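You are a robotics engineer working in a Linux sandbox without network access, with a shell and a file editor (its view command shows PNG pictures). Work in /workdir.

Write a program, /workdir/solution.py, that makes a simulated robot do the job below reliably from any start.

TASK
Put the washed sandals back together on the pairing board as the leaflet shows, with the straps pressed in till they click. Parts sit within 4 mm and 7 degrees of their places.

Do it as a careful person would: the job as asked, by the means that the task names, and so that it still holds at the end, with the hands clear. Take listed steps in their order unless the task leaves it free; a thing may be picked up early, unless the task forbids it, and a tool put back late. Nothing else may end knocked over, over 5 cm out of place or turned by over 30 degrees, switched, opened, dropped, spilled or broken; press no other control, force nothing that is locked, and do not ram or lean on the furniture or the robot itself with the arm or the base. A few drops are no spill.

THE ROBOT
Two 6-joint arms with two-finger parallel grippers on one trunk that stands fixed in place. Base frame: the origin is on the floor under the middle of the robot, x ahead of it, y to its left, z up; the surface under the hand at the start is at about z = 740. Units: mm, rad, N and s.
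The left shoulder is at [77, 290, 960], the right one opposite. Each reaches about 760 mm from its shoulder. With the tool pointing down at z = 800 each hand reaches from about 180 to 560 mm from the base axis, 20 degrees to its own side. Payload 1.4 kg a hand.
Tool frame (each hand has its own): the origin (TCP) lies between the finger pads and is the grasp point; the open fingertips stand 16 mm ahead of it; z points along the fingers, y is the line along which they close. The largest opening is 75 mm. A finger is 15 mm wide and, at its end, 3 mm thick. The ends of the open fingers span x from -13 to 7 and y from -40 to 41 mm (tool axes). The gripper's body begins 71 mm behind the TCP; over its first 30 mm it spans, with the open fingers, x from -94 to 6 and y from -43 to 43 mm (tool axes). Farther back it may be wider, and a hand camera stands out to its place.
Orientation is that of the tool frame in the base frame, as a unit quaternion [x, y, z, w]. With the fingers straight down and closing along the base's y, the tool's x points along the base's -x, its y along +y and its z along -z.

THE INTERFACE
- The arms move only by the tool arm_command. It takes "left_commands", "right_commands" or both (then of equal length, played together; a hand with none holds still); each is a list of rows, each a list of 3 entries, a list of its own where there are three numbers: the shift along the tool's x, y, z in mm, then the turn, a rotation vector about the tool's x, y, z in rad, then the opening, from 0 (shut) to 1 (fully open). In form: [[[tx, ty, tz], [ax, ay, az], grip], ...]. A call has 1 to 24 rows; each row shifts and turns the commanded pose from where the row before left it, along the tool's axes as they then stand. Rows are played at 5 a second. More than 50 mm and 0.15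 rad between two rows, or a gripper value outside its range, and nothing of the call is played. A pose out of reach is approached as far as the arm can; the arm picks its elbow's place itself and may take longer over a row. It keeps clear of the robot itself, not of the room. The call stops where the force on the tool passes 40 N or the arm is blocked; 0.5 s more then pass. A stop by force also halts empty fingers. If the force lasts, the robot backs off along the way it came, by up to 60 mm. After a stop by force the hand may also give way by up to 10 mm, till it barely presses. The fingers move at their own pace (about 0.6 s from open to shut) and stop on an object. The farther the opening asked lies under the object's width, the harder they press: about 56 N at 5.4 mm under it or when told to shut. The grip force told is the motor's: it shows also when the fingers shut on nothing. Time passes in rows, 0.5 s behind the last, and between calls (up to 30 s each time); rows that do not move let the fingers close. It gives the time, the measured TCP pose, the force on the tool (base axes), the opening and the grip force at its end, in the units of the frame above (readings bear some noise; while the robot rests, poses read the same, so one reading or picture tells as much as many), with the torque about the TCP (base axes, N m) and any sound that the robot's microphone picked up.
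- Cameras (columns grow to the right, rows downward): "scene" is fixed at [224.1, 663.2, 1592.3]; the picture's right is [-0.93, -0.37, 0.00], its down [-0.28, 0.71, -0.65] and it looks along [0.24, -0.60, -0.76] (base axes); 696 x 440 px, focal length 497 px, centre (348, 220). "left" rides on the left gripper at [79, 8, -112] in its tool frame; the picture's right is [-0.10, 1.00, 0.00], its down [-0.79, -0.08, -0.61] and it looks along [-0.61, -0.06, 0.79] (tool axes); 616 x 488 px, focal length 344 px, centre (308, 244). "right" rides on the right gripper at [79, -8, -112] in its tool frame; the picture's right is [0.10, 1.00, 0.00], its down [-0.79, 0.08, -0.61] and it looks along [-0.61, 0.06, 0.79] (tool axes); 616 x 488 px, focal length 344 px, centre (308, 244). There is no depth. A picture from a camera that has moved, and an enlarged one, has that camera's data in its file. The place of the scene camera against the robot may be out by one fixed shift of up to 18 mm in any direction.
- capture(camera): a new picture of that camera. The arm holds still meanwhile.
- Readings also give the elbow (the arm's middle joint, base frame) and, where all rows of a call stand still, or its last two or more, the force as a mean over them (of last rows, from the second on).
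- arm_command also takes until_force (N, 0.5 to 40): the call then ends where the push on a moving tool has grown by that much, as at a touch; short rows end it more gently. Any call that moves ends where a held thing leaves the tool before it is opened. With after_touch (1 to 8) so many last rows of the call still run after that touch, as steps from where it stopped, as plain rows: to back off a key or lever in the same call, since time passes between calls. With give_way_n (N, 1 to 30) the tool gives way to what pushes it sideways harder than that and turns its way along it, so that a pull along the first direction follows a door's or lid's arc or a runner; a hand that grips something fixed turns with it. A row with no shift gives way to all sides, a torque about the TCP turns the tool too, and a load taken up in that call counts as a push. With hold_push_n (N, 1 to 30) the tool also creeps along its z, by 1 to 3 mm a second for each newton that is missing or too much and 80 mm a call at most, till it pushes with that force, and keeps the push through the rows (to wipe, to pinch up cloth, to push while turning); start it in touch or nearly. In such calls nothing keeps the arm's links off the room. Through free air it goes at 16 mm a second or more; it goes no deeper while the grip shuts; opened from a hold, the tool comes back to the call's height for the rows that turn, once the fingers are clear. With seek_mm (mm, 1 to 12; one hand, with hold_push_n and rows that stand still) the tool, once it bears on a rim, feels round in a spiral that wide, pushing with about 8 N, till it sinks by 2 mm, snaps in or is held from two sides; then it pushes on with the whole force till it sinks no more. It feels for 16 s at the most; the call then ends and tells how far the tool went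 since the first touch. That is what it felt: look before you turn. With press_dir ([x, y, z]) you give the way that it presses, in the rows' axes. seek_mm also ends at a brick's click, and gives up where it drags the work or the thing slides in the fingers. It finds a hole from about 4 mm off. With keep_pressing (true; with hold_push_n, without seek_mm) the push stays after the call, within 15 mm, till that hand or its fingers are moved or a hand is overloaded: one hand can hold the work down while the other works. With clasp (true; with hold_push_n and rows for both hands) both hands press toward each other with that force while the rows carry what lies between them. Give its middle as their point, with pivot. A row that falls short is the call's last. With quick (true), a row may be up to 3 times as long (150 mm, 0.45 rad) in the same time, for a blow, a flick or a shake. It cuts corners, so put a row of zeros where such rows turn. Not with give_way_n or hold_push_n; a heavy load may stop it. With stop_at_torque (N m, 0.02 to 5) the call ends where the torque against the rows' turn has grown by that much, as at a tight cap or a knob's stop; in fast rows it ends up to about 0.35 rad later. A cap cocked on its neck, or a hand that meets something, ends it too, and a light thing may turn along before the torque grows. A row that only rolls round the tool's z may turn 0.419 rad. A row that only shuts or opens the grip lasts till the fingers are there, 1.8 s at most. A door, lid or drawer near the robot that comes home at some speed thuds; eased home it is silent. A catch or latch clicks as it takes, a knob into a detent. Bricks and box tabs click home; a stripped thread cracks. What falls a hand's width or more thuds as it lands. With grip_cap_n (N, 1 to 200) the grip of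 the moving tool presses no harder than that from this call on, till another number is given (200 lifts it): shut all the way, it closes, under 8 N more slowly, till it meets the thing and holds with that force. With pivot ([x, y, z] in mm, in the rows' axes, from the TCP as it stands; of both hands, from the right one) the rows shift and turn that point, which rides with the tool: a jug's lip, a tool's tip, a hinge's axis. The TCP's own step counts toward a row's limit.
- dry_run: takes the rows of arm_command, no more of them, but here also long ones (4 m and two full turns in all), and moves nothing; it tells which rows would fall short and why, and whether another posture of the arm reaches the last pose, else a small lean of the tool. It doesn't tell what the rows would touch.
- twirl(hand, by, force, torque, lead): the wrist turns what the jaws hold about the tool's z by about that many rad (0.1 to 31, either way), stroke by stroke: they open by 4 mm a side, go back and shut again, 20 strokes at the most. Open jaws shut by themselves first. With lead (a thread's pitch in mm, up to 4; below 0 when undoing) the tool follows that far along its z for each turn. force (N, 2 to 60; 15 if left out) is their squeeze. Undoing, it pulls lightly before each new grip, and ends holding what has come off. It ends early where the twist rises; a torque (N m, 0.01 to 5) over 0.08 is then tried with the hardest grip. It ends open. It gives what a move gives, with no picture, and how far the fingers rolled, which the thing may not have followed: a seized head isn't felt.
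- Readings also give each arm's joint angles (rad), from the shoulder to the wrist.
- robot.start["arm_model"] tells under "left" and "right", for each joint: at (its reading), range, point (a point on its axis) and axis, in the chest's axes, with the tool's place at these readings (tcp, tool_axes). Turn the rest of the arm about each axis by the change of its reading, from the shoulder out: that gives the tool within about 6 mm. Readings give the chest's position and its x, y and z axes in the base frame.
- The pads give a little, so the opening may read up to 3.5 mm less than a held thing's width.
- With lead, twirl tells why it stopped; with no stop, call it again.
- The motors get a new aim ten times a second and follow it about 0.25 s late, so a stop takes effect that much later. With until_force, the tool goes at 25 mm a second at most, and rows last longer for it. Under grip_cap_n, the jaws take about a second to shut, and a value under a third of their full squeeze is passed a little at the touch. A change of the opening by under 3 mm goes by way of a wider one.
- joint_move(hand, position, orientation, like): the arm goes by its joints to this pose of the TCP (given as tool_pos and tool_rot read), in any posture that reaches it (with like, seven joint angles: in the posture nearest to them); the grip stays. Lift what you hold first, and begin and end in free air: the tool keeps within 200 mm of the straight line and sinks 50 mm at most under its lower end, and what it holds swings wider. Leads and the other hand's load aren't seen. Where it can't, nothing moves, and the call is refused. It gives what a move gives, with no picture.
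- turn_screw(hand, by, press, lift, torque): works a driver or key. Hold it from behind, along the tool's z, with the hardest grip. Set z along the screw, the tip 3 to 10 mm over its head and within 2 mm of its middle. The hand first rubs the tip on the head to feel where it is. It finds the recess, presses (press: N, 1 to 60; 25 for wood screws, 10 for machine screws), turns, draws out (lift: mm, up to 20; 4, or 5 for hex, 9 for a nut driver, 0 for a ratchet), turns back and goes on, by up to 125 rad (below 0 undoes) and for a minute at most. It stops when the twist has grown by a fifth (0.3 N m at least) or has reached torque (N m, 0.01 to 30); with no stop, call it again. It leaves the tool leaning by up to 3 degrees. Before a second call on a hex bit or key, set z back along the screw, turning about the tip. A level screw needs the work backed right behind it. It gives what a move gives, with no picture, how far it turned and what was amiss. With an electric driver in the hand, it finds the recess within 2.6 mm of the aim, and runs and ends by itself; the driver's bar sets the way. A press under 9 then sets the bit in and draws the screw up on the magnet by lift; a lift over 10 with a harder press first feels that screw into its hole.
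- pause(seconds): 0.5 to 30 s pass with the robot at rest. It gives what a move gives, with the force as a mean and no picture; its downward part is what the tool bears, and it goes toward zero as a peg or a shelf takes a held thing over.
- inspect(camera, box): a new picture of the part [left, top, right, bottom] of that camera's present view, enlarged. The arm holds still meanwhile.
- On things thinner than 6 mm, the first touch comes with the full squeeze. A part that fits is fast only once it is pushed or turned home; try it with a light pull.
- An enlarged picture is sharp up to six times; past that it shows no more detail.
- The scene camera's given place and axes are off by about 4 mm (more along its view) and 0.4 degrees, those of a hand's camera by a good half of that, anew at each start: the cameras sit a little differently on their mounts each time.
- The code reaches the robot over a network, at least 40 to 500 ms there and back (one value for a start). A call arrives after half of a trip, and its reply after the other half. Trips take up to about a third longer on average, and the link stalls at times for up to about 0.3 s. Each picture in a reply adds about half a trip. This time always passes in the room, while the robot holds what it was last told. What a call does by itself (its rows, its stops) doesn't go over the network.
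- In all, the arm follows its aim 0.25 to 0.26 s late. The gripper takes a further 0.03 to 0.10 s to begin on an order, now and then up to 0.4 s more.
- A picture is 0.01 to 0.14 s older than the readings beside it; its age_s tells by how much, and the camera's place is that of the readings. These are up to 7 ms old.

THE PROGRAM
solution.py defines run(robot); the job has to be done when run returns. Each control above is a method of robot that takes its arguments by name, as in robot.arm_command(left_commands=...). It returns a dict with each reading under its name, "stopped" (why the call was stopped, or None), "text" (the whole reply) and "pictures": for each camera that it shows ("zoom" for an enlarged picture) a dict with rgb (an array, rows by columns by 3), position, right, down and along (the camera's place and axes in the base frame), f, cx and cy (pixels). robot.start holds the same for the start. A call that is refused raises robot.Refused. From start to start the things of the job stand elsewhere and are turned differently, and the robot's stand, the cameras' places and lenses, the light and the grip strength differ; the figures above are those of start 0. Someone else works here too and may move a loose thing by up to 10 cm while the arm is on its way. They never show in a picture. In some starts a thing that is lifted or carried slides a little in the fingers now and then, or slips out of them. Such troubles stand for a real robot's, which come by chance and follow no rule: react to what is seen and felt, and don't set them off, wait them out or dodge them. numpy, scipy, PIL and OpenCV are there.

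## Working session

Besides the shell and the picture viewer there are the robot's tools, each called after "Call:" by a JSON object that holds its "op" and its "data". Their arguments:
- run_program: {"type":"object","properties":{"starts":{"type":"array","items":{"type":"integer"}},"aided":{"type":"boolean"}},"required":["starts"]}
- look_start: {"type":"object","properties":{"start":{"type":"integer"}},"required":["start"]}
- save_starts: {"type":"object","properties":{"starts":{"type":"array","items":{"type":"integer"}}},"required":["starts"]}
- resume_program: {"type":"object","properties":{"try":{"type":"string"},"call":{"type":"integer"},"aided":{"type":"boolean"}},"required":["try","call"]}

Start 0 reads:
clock: 0.0
left_tool_pos: [311.9, 122.1, 986.2]
left_tool_rot: [0.003, 1.0, -0.001, 0.003]
left_contact_force: [0.4, 0.5, 0.0]
left_ft_torque: [-0.02, -0.01, -0.05]
left_gripper_width: 75.1
left_grip_force: 0.1
left_joint angles: [0.543, 0.278, 0.0, 1.484, 1.375, 1.571, 0.536]
left_elbow: [138.8, 251.9, 1214.1]
right_tool_pos: [354.5, -172.3, 959.2]
right_tool_rot: [-0.003, 1.0, 0.004, 0.001]
right_contact_force: [-0.4, -0.4, 0.2]
right_ft_torque: [-0.01, -0.01, -0.01]
right_gripper_width: 75.1
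right_grip_force: 0.1
right_joint angles: [0.358, 0.342, 0.0, 1.506, 1.29, 1.562, 0.353]
right_elbow: [162.1, -262.0, 1209.2]
chest position: [0.2, 0.1, 960.1]
chest axes: [[1.0, -0.0002, 0.0], [0.0002, 1.0, 0.0], [0.0, 0.0, 1.0]]
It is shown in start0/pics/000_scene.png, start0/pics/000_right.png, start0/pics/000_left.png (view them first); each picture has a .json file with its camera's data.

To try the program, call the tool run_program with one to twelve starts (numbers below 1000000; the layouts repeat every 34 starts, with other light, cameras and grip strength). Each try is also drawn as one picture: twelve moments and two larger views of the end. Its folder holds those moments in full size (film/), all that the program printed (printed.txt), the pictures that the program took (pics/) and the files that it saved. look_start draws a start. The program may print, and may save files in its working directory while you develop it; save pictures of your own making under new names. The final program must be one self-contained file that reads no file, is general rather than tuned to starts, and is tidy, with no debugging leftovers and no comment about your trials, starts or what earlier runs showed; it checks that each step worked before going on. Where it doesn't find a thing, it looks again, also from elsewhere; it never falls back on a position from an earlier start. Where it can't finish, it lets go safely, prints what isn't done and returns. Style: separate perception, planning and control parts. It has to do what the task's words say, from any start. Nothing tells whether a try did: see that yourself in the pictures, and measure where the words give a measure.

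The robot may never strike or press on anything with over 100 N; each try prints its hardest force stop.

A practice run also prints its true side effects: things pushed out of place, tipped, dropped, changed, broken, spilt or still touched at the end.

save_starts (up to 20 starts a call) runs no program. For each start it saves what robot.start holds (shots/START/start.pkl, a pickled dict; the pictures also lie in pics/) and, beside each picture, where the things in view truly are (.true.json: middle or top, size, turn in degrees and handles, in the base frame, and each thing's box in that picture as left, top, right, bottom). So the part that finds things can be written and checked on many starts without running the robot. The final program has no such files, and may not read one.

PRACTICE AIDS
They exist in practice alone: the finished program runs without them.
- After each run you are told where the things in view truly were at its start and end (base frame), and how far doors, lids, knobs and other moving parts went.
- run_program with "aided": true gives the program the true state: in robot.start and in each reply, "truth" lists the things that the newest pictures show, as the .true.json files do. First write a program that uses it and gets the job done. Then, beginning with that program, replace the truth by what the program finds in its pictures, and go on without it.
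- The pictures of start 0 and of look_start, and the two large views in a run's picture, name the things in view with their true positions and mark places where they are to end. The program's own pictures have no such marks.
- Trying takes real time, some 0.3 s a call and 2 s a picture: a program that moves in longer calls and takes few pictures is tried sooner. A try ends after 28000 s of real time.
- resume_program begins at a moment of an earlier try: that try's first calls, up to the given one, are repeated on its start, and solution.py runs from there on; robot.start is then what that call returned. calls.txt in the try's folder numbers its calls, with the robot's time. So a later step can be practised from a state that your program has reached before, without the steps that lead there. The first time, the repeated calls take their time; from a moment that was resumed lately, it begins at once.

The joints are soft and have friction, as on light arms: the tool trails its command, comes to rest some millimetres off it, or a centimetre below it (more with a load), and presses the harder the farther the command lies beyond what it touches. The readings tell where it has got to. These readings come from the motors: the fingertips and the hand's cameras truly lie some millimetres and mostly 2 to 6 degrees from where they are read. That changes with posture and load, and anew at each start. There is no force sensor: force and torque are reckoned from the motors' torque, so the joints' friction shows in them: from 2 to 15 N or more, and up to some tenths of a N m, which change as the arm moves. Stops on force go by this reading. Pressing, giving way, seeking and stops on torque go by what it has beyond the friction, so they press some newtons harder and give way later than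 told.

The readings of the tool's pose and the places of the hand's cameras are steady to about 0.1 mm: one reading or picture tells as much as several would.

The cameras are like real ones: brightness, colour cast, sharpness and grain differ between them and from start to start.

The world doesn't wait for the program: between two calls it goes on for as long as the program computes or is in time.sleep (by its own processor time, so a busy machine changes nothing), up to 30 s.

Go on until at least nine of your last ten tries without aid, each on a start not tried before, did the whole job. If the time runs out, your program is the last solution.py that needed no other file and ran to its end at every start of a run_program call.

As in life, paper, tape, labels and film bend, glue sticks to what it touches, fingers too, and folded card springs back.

```bash
cd /workdir; ls -laR . | head -50; cat start0/pics/*.json; nproc; free -g; python3 -c "import cv2, scipy, numpy; print(cv2.__version__, scipy.__version__, numpy.__version__)"
```

```text
.:
total 16
drwxr-xr-x  4 agent agent 4096 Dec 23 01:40 .
drwxr-xr-x 22 root  root  4096 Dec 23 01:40 ..
drwxr-xr-x  2 agent agent 4096 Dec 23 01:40 pics
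drwxr-xr-x  3 agent agent 4096 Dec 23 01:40 start0

./pics:
total 8
drwxr-xr-x 2 agent agent 4096 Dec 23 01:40 .
drwxr-xr-x 4 agent agent 4096 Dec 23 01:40 ..

./start0:
total 12
drwxr-xr-x 3 agent agent 4096 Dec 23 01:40 .
drwxr-xr-x 4 agent agent 4096 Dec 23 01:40 ..
drwxr-xr-x 2 agent agent 4096 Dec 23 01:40 pics

./start0/pics:
total 1288
drwxr-xr-x 2 agent agent   4096 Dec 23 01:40 .
drwxr-xr-x 3 agent agent   4096 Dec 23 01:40 ..
-rw-r--r-- 1 agent agent    197 Jan  1  1970 000_left.json
-rw-r--r-- 1 agent agent 463940 Jan  1  1970 000_left.png
-rw-r--r-- 1 agent agent    196 Jan  1  1970 000_right.json
-rw-r--r-- 1 agent agent 372079 Jan  1  1970 000_right.png
-rw-r--r-- 1 agent agent    195 Jan  1  1970 000_scene.json
-rw-r--r-- 1 agent agent 458553 Jan  1  1970 000_scene.png
{"position": [232.1, 131.4, 1097.4], "right": [0.1047, 0.9945, 0.0002], "down": [0.7824, -0.0824, 0.6173], "along": [0.6139, -0.0645, -0.7867], "f": 344.0, "cx": 308.0, "cy": 244.0, "age_s": 0.119}{"position": [275.0, -181.8, 1070.5], "right": [-0.1031, 0.9946, 0.0109], "down": [0.7851, 0.0746, 0.6149], "along": [0.6108, 0.0719, -0.7886], "f": 344.0, "cx": 308.0, "cy": 244.0, "age_s": 0.11}{"position": [224.1, 663.2, 1592.3], "right": [-0.9293, -0.3694, 0.0], "down": [-0.2817, 0.7086, -0.647], "along": [0.239, -0.6012, -0.7625], "f": 497.0, "cx": 348.0, "cy": 220.0, "age_s": 0.117}2
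               total        used        free      shared  buff/cache   available
Mem:               3           0           3           0           0           3
Swap:              0           0           0
4.12.0 1.16.1 2.3.5
```

View /workdir/start0/pics/000_scene.png

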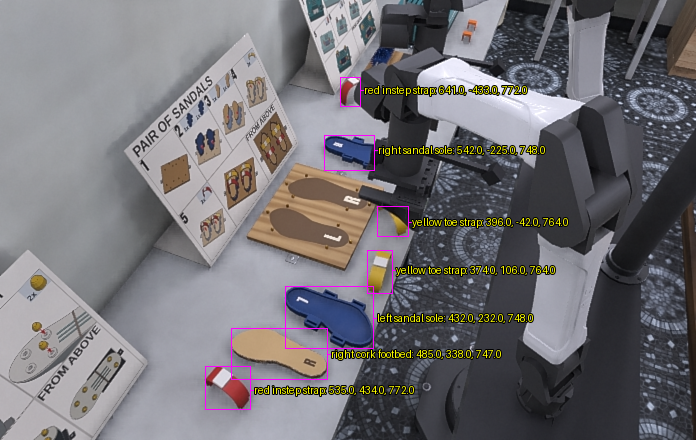

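View /workdir/start0/pics/000_right.png

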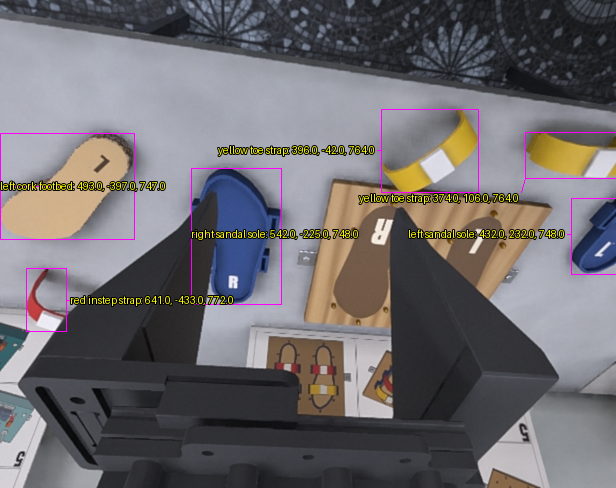

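View /workdir/start0/pics/000_left.png

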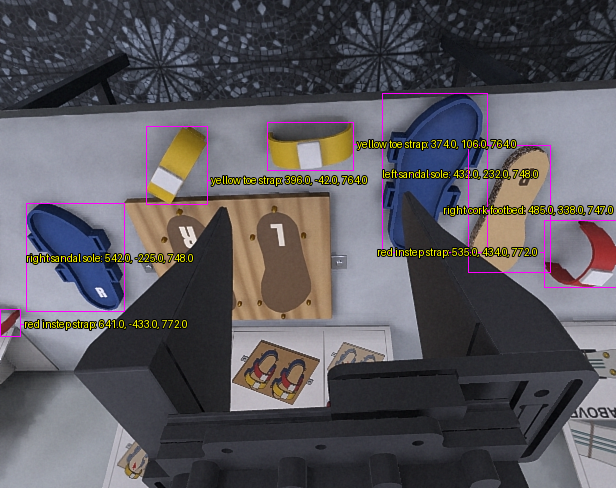

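Call:
{"op": "save_starts", "data": {"starts": [0,1,2,3,4,5,6,7,8,9,10,11,12,13,14,15,16,17,18,19]}}

```text
shots/0: start.pkl, pics/000_scene.true.json, pics/000_right.true.json, pics/000_left.true.json
shots/1: start.pkl, pics/000_scene.true.json, pics/000_right.true.json, pics/000_left.true.json
shots/2: start.pkl, pics/000_scene.true.json, pics/000_right.true.json, pics/000_left.true.json
shots/3: start.pkl, pics/000_scene.true.json, pics/000_right.true.json, pics/000_left.true.json
shots/4: start.pkl, pics/000_scene.true.json, pics/000_right.true.json, pics/000_left.true.json
shots/5: start.pkl, pics/000_scene.true.json, pics/000_right.true.json, pics/000_left.true.json
shots/6: start.pkl, pics/000_scene.true.json, pics/000_right.true.json, pics/000_left.true.json
shots/7: start.pkl, pics/000_scene.true.json, pics/000_right.true.json, pics/000_left.true.json
shots/8: start.pkl, pics/000_scene.true.json, pics/000_right.true.json, pics/000_left.true.json
shots/9: start.pkl, pics/000_scene.true.json, pics/000_right.true.json, pics/000_left.true.json
shots/10: start.pkl, pics/000_scene.true.json, pics/000_right.true.json, pics/000_left.true.json
shots/11: start.pkl, pics/000_scene.true.json, pics/000_right.true.json, pics/000_left.true.json
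shots/12: start.pkl, pics/000_scene.true.json, pics/000_right.true.json, pics/000_left.true.json
shots/13: start.pkl, pics/000_scene.true.json, pics/000_right.true.json, pics/000_left.true.json
shots/14: start.pkl, pics/000_scene.true.json, pics/000_right.true.json, pics/000_left.true.json
shots/15: start.pkl, pics/000_scene.true.json, pics/000_right.true.json, pics/000_left.true.json
shots/16: start.pkl, pics/000_scene.true.json, pics/000_right.true.json, pics/000_left.true.json
shots/17: start.pkl, pics/000_scene.true.json, pics/000_right.true.json, pics/000_left.true.json
shots/18: start.pkl, pics/000_scene.true.json, pics/000_right.true.json, pics/000_left.true.json
shots/19: start.pkl, pics/000_scene.true.json, pics/000_right.true.json, pics/000_left.true.json
```

Call:
{"op": "look_start", "data": {"start": 1}}

```text
clock: 0.0
left_tool_pos: [286.5, 429.2, 988.2]
left_tool_rot: [-0.004, 1.0, 0.002, -0.002]
left_contact_force: [0.9, -0.7, 0.2]
left_ft_torque: [0.02, -0.01, 0.03]
left_gripper_width: 75.0
left_grip_force: 0.0
left_joint angles: [-0.443, 0.106, 0.0, 1.682, 1.354, 1.578, -0.435]
left_elbow: [102.9, 320.1, 1223.0]
right_tool_pos: [317.1, -234.3, 1026.0]
right_tool_rot: [-0.002, 1.0, 0.005, 0.001]
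right_contact_force: [0.5, -0.2, -0.3]
right_ft_torque: [0.01, 0.0, 0.02]
right_gripper_width: 75.0
right_grip_force: 0.0
right_joint angles: [0.211, 0.15, 0.0, 1.48, 1.508, 1.56, 0.206]
right_elbow: [117.9, -287.9, 1221.2]
chest position: [-0.0, -0.0, 960.0]
chest axes: [[1.0, -0.0002, 0.0], [0.0002, 1.0, 0.0], [0.0, 0.0, 1.0]]
pictures: runs/002_start1/pics/000_scene.png, runs/002_start1/pics/000_right.png, runs/002_start1/pics/000_left.png
```

```bash
cd /workdir; ls -R shots/0; for f in shots/0/pics/*.true.json; do echo $f; cat $f; echo; done; python3 -c "
import pickle
d=pickle.load(open('shots/0/start.pkl','rb'))
for k,v in d.items():
    if k=='pictures':
        for c,p in v.items(): print(c,{a:(b if a!='rgb' else b.shape) for a,b in p.items()})
    else: print(k,repr(v))
"
```

```text
shots/0:
pics
start.pkl

shots/0/pics:
000_left.json
000_left.png
000_left.true.json
000_right.json
000_right.png
000_right.true.json
000_scene.json
000_scene.png
000_scene.true.json
shots/0/pics/000_left.true.json
{"time_s": 0.0, "things": [{"name": "left sandal sole", "centre": [432.0, 232.0, 748.0], "size": [193.0, 95.0, 16.0], "yaw": 174.0, "tilt": 0, "foot_top_z": [740.0, 756.0], "box": [382, 93, 487, 252]}, {"name": "left cork footbed", "centre": [493.0, -397.0, 747.0], "size": [183.0, 66.0, 14.0], "yaw": -46.0, "tilt": 0, "foot_top_z": [740.0, 754.0]}, {"name": "right sandal sole", "centre": [542.0, -225.0, 748.0], "size": [192.0, 95.0, 16.0], "yaw": 178.0, "tilt": 0, "foot_top_z": [740.0, 756.0], "box": [26, 203, 124, 311]}, {"name": "right cork footbed", "centre": [485.0, 338.0, 747.0], "size": [183.0, 66.0, 14.0], "yaw": 0.0, "tilt": 0, "foot_top_z": [740.0, 754.0], "box": [468, 145, 550, 272]}, {"name": "yellow toe strap", "centre": [374.0, 106.0, 764.0], "size": [28.0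, 87.0, 48.0], "yaw": 4.0, "tilt": 0, "foot_top_z": [740.0, 788.0], "box": [267, 122, 353, 170]}, {"name": "red instep strap", "centre": [535.0, 434.0, 772.0], "size": [28.0, 75.0, 64.0], "yaw": -102.0, "tilt": 0, "foot_top_z": [740.0, 804.0], "box": [544, 220, 616, 287]}, {"name": "yellow toe strap", "centre": [396.0, -42.0, 764.0], "size": [28.0, 87.0, 48.0], "yaw": -131.0, "tilt": 0, "foot_top_z": [740.0, 788.0], "box": [146, 126, 207, 204]}, {"name": "red instep strap", "centre": [641.0, -433.0, 772.0], "size": [28.0, 75.0, 64.0], "yaw": 150.0, "tilt": 0, "foot_top_z": [740.0, 804.0], "box": [0, 309, 20, 336]}]}
shots/0/pics/000_right.true.json
{"time_s": 0.0, "things": [{"name": "left sandal sole", "centre": [432.0, 232.0, 748.0], "size": [193.0, 95.0, 16.0], "yaw": 174.0, "tilt": 0, "foot_top_z": [740.0, 756.0], "box": [571, 198, 616, 274]}, {"name": "left cork footbed", "centre": [493.0, -397.0, 747.0], "size": [183.0, 66.0, 14.0], "yaw": -46.0, "tilt": 0, "foot_top_z": [740.0, 754.0], "box": [0, 133, 134, 239]}, {"name": "right sandal sole", "centre": [542.0, -225.0, 748.0], "size": [192.0, 95.0, 16.0], "yaw": 178.0, "tilt": 0, "foot_top_z": [740.0, 756.0], "box": [191, 168, 281, 304]}, {"name": "right cork footbed", "centre": [485.0, 338.0, 747.0], "size": [183.0, 66.0, 14.0], "yaw": 0.0, "tilt": 0, "foot_top_z": [740.0, 754.0]}, {"name": "yellow toe strap", "centre": [374.0, 106.0, 764.0], "size": [28.0, 87.0, 48.0], "yaw": 4.0, "tilt": 0, "foot_top_z": [740.0, 788.0], "box": [525, 132, 616, 178]}, {"name": "red instep strap", "centre": [535.0, 434.0, 772.0], "size": [28.0, 75.0, 64.0], "yaw": -102.0, "tilt": 0, "foot_top_z": [740.0, 804.0]}, {"name": "yellow toe strap", "centre": [396.0, -42.0, 764.0], "size": [28.0, 87.0, 48.0], "yaw": -131.0, "tilt": 0, "foot_top_z":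 [740.0, 788.0], "box": [381, 109, 478, 192]}, {"name": "red instep strap", "centre": [641.0, -433.0, 772.0], "size": [28.0, 75.0, 64.0], "yaw": 150.0, "tilt": 0, "foot_top_z": [740.0, 804.0], "box": [26, 268, 66, 331]}]}
shots/0/pics/000_scene.true.json
{"time_s": 0.0, "things": [{"name": "left sandal sole", "centre": [432.0, 232.0, 748.0], "size": [193.0, 95.0, 16.0], "yaw": 174.0, "tilt": 0, "foot_top_z": [740.0, 756.0], "box": [285, 286, 373, 348]}, {"name": "left cork footbed", "centre": [493.0, -397.0, 747.0], "size": [183.0, 66.0, 14.0], "yaw": -46.0, "tilt": 0, "foot_top_z": [740.0, 754.0]}, {"name": "right sandal sole", "centre": [542.0, -225.0, 748.0], "size": [192.0, 95.0, 16.0], "yaw": 178.0, "tilt": 0, "foot_top_z": [740.0, 756.0], "box": [324, 135, 374, 170]}, {"name": "right cork footbed", "centre": [485.0, 338.0, 747.0], "size": [183.0, 66.0, 14.0], "yaw": 0.0, "tilt": 0, "foot_top_z": [740.0, 754.0], "box": [231, 328, 327, 379]}, {"name": "yellow toe strap", "centre": [374.0, 106.0, 764.0], "size": [28.0, 87.0, 48.0], "yaw": 4.0, "tilt": 0, "foot_top_z": [740.0, 788.0], "box": [367, 250, 392, 293]}, {"name": "red instep strap", "centre": [535.0, 434.0, 772.0], "size": [28.0, 75.0, 64.0], "yaw": -102.0, "tilt": 0, "foot_top_z": [740.0, 804.0], "box": [205, 366, 250, 409]}, {"name": "yellow toe strap", "centre": [396.0, -42.0, 764.0], "size": [28.0, 87.0, 48.0], "yaw": -131.0, "tilt": 0, "foot_top_z": [740.0, 788.0], "box": [377, 206, 408, 236]}, {"name": "red instep strap", "centre": [641.0, -433.0, 772.0], "size": [28.0, 75.0, 64.0], "yaw": 150.0, "tilt": 0, "foot_top_z": [740.0, 804.0], "box": [340, 77, 360, 106]}]}
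stopped None
text 'clock: 0.0\nleft_tool_pos: [311.9, 122.1, 986.2]\nleft_tool_rot: [0.003, 1.0, -0.001, 0.003]\nleft_contact_force: [0.4, 0.5, 0.0]\nleft_ft_torque: [-0.02, -0.01, -0.05]\nleft_gripper_width: 75.1\nleft_grip_force: 0.1\nleft_joint angles: [0.543, 0.278, 0.0, 1.484, 1.375, 1.571, 0.536]\nleft_elbow: [138.8, 251.9, 1214.1]\nright_tool_pos: [354.5, -172.3, 959.2]\nright_tool_rot: [-0.003, 1.0, 0.004, 0.001]\nright_contact_force: [-0.4, -0.4, 0.2]\nright_ft_torque: [-0.01, -0.01, -0.01]\nright_gripper_width: 75.1\nright_grip_force: 0.1\nright_joint angles: [0.358, 0.342, 0.0, 1.506, 1.29, 1.562, 0.353]\nright_elbow: [162.1, -262.0, 1209.2]\nchest position: [0.2, 0.1, 960.1]\nchest axes: [[1.0, -0.0002, 0.0], [0.0002, 1.0, 0.0], [0.0, 0.0, 1.0]]'
clock 0.0
left_tool_pos [311.9, 122.1, 986.2]
left_tool_rot [0.003, 1.0, -0.001, 0.003]
left_contact_force [0.4, 0.5, 0.0]
left_ft_torque [-0.02, -0.01, -0.05]
left_gripper_width 75.1
left_grip_force 0.1
left_joint angles [0.543, 0.278, 0.0, 1.484, 1.375, 1.571, 0.536]
left_elbow [138.8, 251.9, 1214.1]
right_tool_pos [354.5, -172.3, 959.2]
right_tool_rot [-0.003, 1.0, 0.004, 0.001]
right_contact_force [-0.4, -0.4, 0.2]
right_ft_torque [-0.01, -0.01, -0.01]
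right_gripper_width 75.1
right_grip_force 0.1
right_joint angles [0.358, 0.342, 0.0, 1.506, 1.29, 1.562, 0.353]
right_elbow [162.1, -262.0, 1209.2]
chest position [0.2, 0.1, 960.1]
chest axes [[1.0, -0.0002, 0.0], [0.0002, 1.0, 0.0], [0.0, 0.0, 1.0]]
scene {'position': array([ 224.1,  663.2, 1592.3]), 'right': array([-0.9293, -0.3694,  0.    ]), 'down': array([-0.2817,  0.7086, -0.647 ]), 'along': array([ 0.239 , -0.6012, -0.7625]), 'f': 497.0, 'cx': 348.0, 'cy': 220.0, 'age_s': 0.117, 'rgb': (440, 696, 3)}
right {'position': array([ 275. , -181.8, 1070.5]), 'right': array([-0.1031,  0.9946,  0.0109]), 'down': array([0.7851, 0.0746, 0.6149]), 'along': array([ 0.6108,  0.0719, -0.7886]), 'f': 344.0, 'cx': 308.0, 'cy': 244.0, 'age_s': 0.11, 'rgb': (488, 616, 3)}
left {'position': array([ 232.1,  131.4, 1097.4]), 'right': array([1.047e-01, 9.945e-01, 2.000e-04]), 'down': array([ 0.7824, -0.0824,  0.6173]), 'along': array([ 0.6139, -0.0645, -0.7867]), 'f': 344.0, 'cx': 308.0, 'cy': 244.0, 'age_s': 0.119, 'rgb': (488, 616, 3)}
arm_model {'left': {'at': [0.54245, 0.27698, 0.0, 1.48336, 1.37567, 1.57149, 0.53617], 'range': [[-2.58309, 3.01942], [-1.53589, 2.05949], [0.0, 0.0], [0.03491, 3.05433], [-1.53589, 1.53589], [0.03491, 3.10669], [-2.05949, 2.05949]], 'point': [[60.0, 300.0, -40.9], [77.1, 289.7, 0.0], [77.1, 289.7, 0.0], [138.9, 252.4, 253.9], [354.7, 122.3, 266.7], [388.9, 101.7, 193.0], [355.2, 122.0, 157.4]], 'axis': [[0.0, 0.0, -1.0], [0.5163, 0.8564, 0.0], [0.0, 0.0, 0.0], [0.5163, 0.8564, 0.0], [0.5163, 0.8564, 0.0], [0.8564, -0.5163, 0.0057], [-0.0052, 0.0024, 1.0]], 'slides': [False, False, False, False, False, False, False], 'tcp': [311.9, 122.0, 26.2], 'tool_axes': [[-1.0, 0.0063, -0.0052], [0.0063, 1.0, -0.0024], [0.0052, -0.0024, -1.0]]}, 'right': {'at': [0.35814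, 0.34226, 0.0, 1.50552, 1.28945, 1.56224, 0.35203], 'range': [[-2.58309, 3.01942], [-1.53589, 2.05949], [0.0, 0.0], [0.03491, 3.05433], [-1.53589, 1.53589], [0.03491, 3.10669], [-2.05949, 2.05949]], 'point': [[60.0, -300.0, -40.9], [78.7, -293.0, 0.0], [78.7, -293.0, 0.0], [161.7, -261.9, 248.7], [397.8, -173.5, 239.4], [435.1, -159.6, 165.6], [398.1, -173.1, 130.1]], 'axis': [[0.0, 0.0, 1.0], [-0.3505, 0.9365, 0.0], [0.0, 0.0, 0.0], [-0.3505, 0.9365, 0.0], [-0.3505, 0.9365, 0.0], [-0.9365, -0.3505, -0.0045], [0.0012, 0.0096, -1.0]], 'slides': [False, False, False, False, False, False, False], 'tcp': [354.3, -172.1, -0.9], 'tool_axes': [[-1.0, -0.0061, -0.0013], [-0.0061, 0.9999, 0.0096], [0.0012, 0.0096, -1.0]]}}
```

View /workdir/runs/002_start1/pics/000_scene.png

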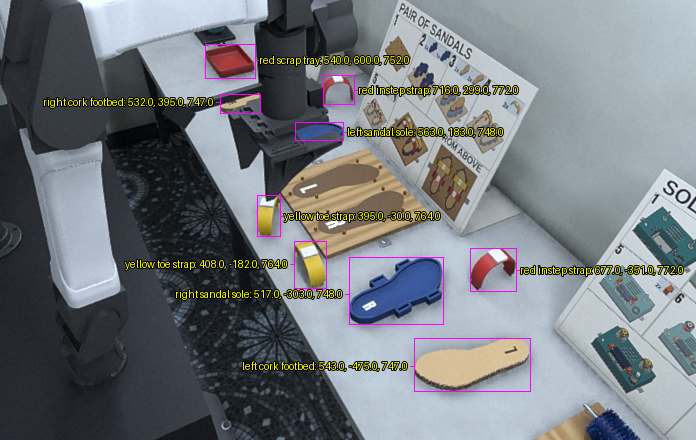

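Call:
{"op": "save_starts", "data": {"starts": [20,21,22,23,24,25,26,27,28,29,30,31,32,33,34,35,36,37,38,39]}}

```text
shots/20: start.pkl, pics/000_scene.true.json, pics/000_right.true.json, pics/000_left.true.json
shots/21: start.pkl, pics/000_scene.true.json, pics/000_right.true.json, pics/000_left.true.json
shots/22: start.pkl, pics/000_scene.true.json, pics/000_right.true.json, pics/000_left.true.json
shots/23: start.pkl, pics/000_scene.true.json, pics/000_right.true.json, pics/000_left.true.json
shots/24: start.pkl, pics/000_scene.true.json, pics/000_right.true.json, pics/000_left.true.json
shots/25: start.pkl, pics/000_scene.true.json, pics/000_right.true.json, pics/000_left.true.json
shots/26: start.pkl, pics/000_scene.true.json, pics/000_right.true.json, pics/000_left.true.json
shots/27: start.pkl, pics/000_scene.true.json, pics/000_right.true.json, pics/000_left.true.json
shots/28: start.pkl, pics/000_scene.true.json, pics/000_right.true.json, pics/000_left.true.json
shots/29: start.pkl, pics/000_scene.true.json, pics/000_right.true.json, pics/000_left.true.json
shots/30: start.pkl, pics/000_scene.true.json, pics/000_right.true.json, pics/000_left.true.json
shots/31: start.pkl, pics/000_scene.true.json, pics/000_right.true.json, pics/000_left.true.json
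shots/32: start.pkl, pics/000_scene.true.json, pics/000_right.true.json, pics/000_left.true.json
shots/33: start.pkl, pics/000_scene.true.json, pics/000_right.true.json, pics/000_left.true.json
shots/34: start.pkl, pics/000_scene.true.json, pics/000_right.true.json, pics/000_left.true.json
shots/35: start.pkl, pics/000_scene.true.json, pics/000_right.true.json, pics/000_left.true.json
shots/36: start.pkl, pics/000_scene.true.json, pics/000_right.true.json, pics/000_left.true.json
shots/37: start.pkl, pics/000_scene.true.json, pics/000_right.true.json, pics/000_left.true.json
shots/38: start.pkl, pics/000_scene.true.json, pics/000_right.true.json, pics/000_left.true.json
shots/39: start.pkl, pics/000_scene.true.json, pics/000_right.true.json, pics/000_left.true.json
```

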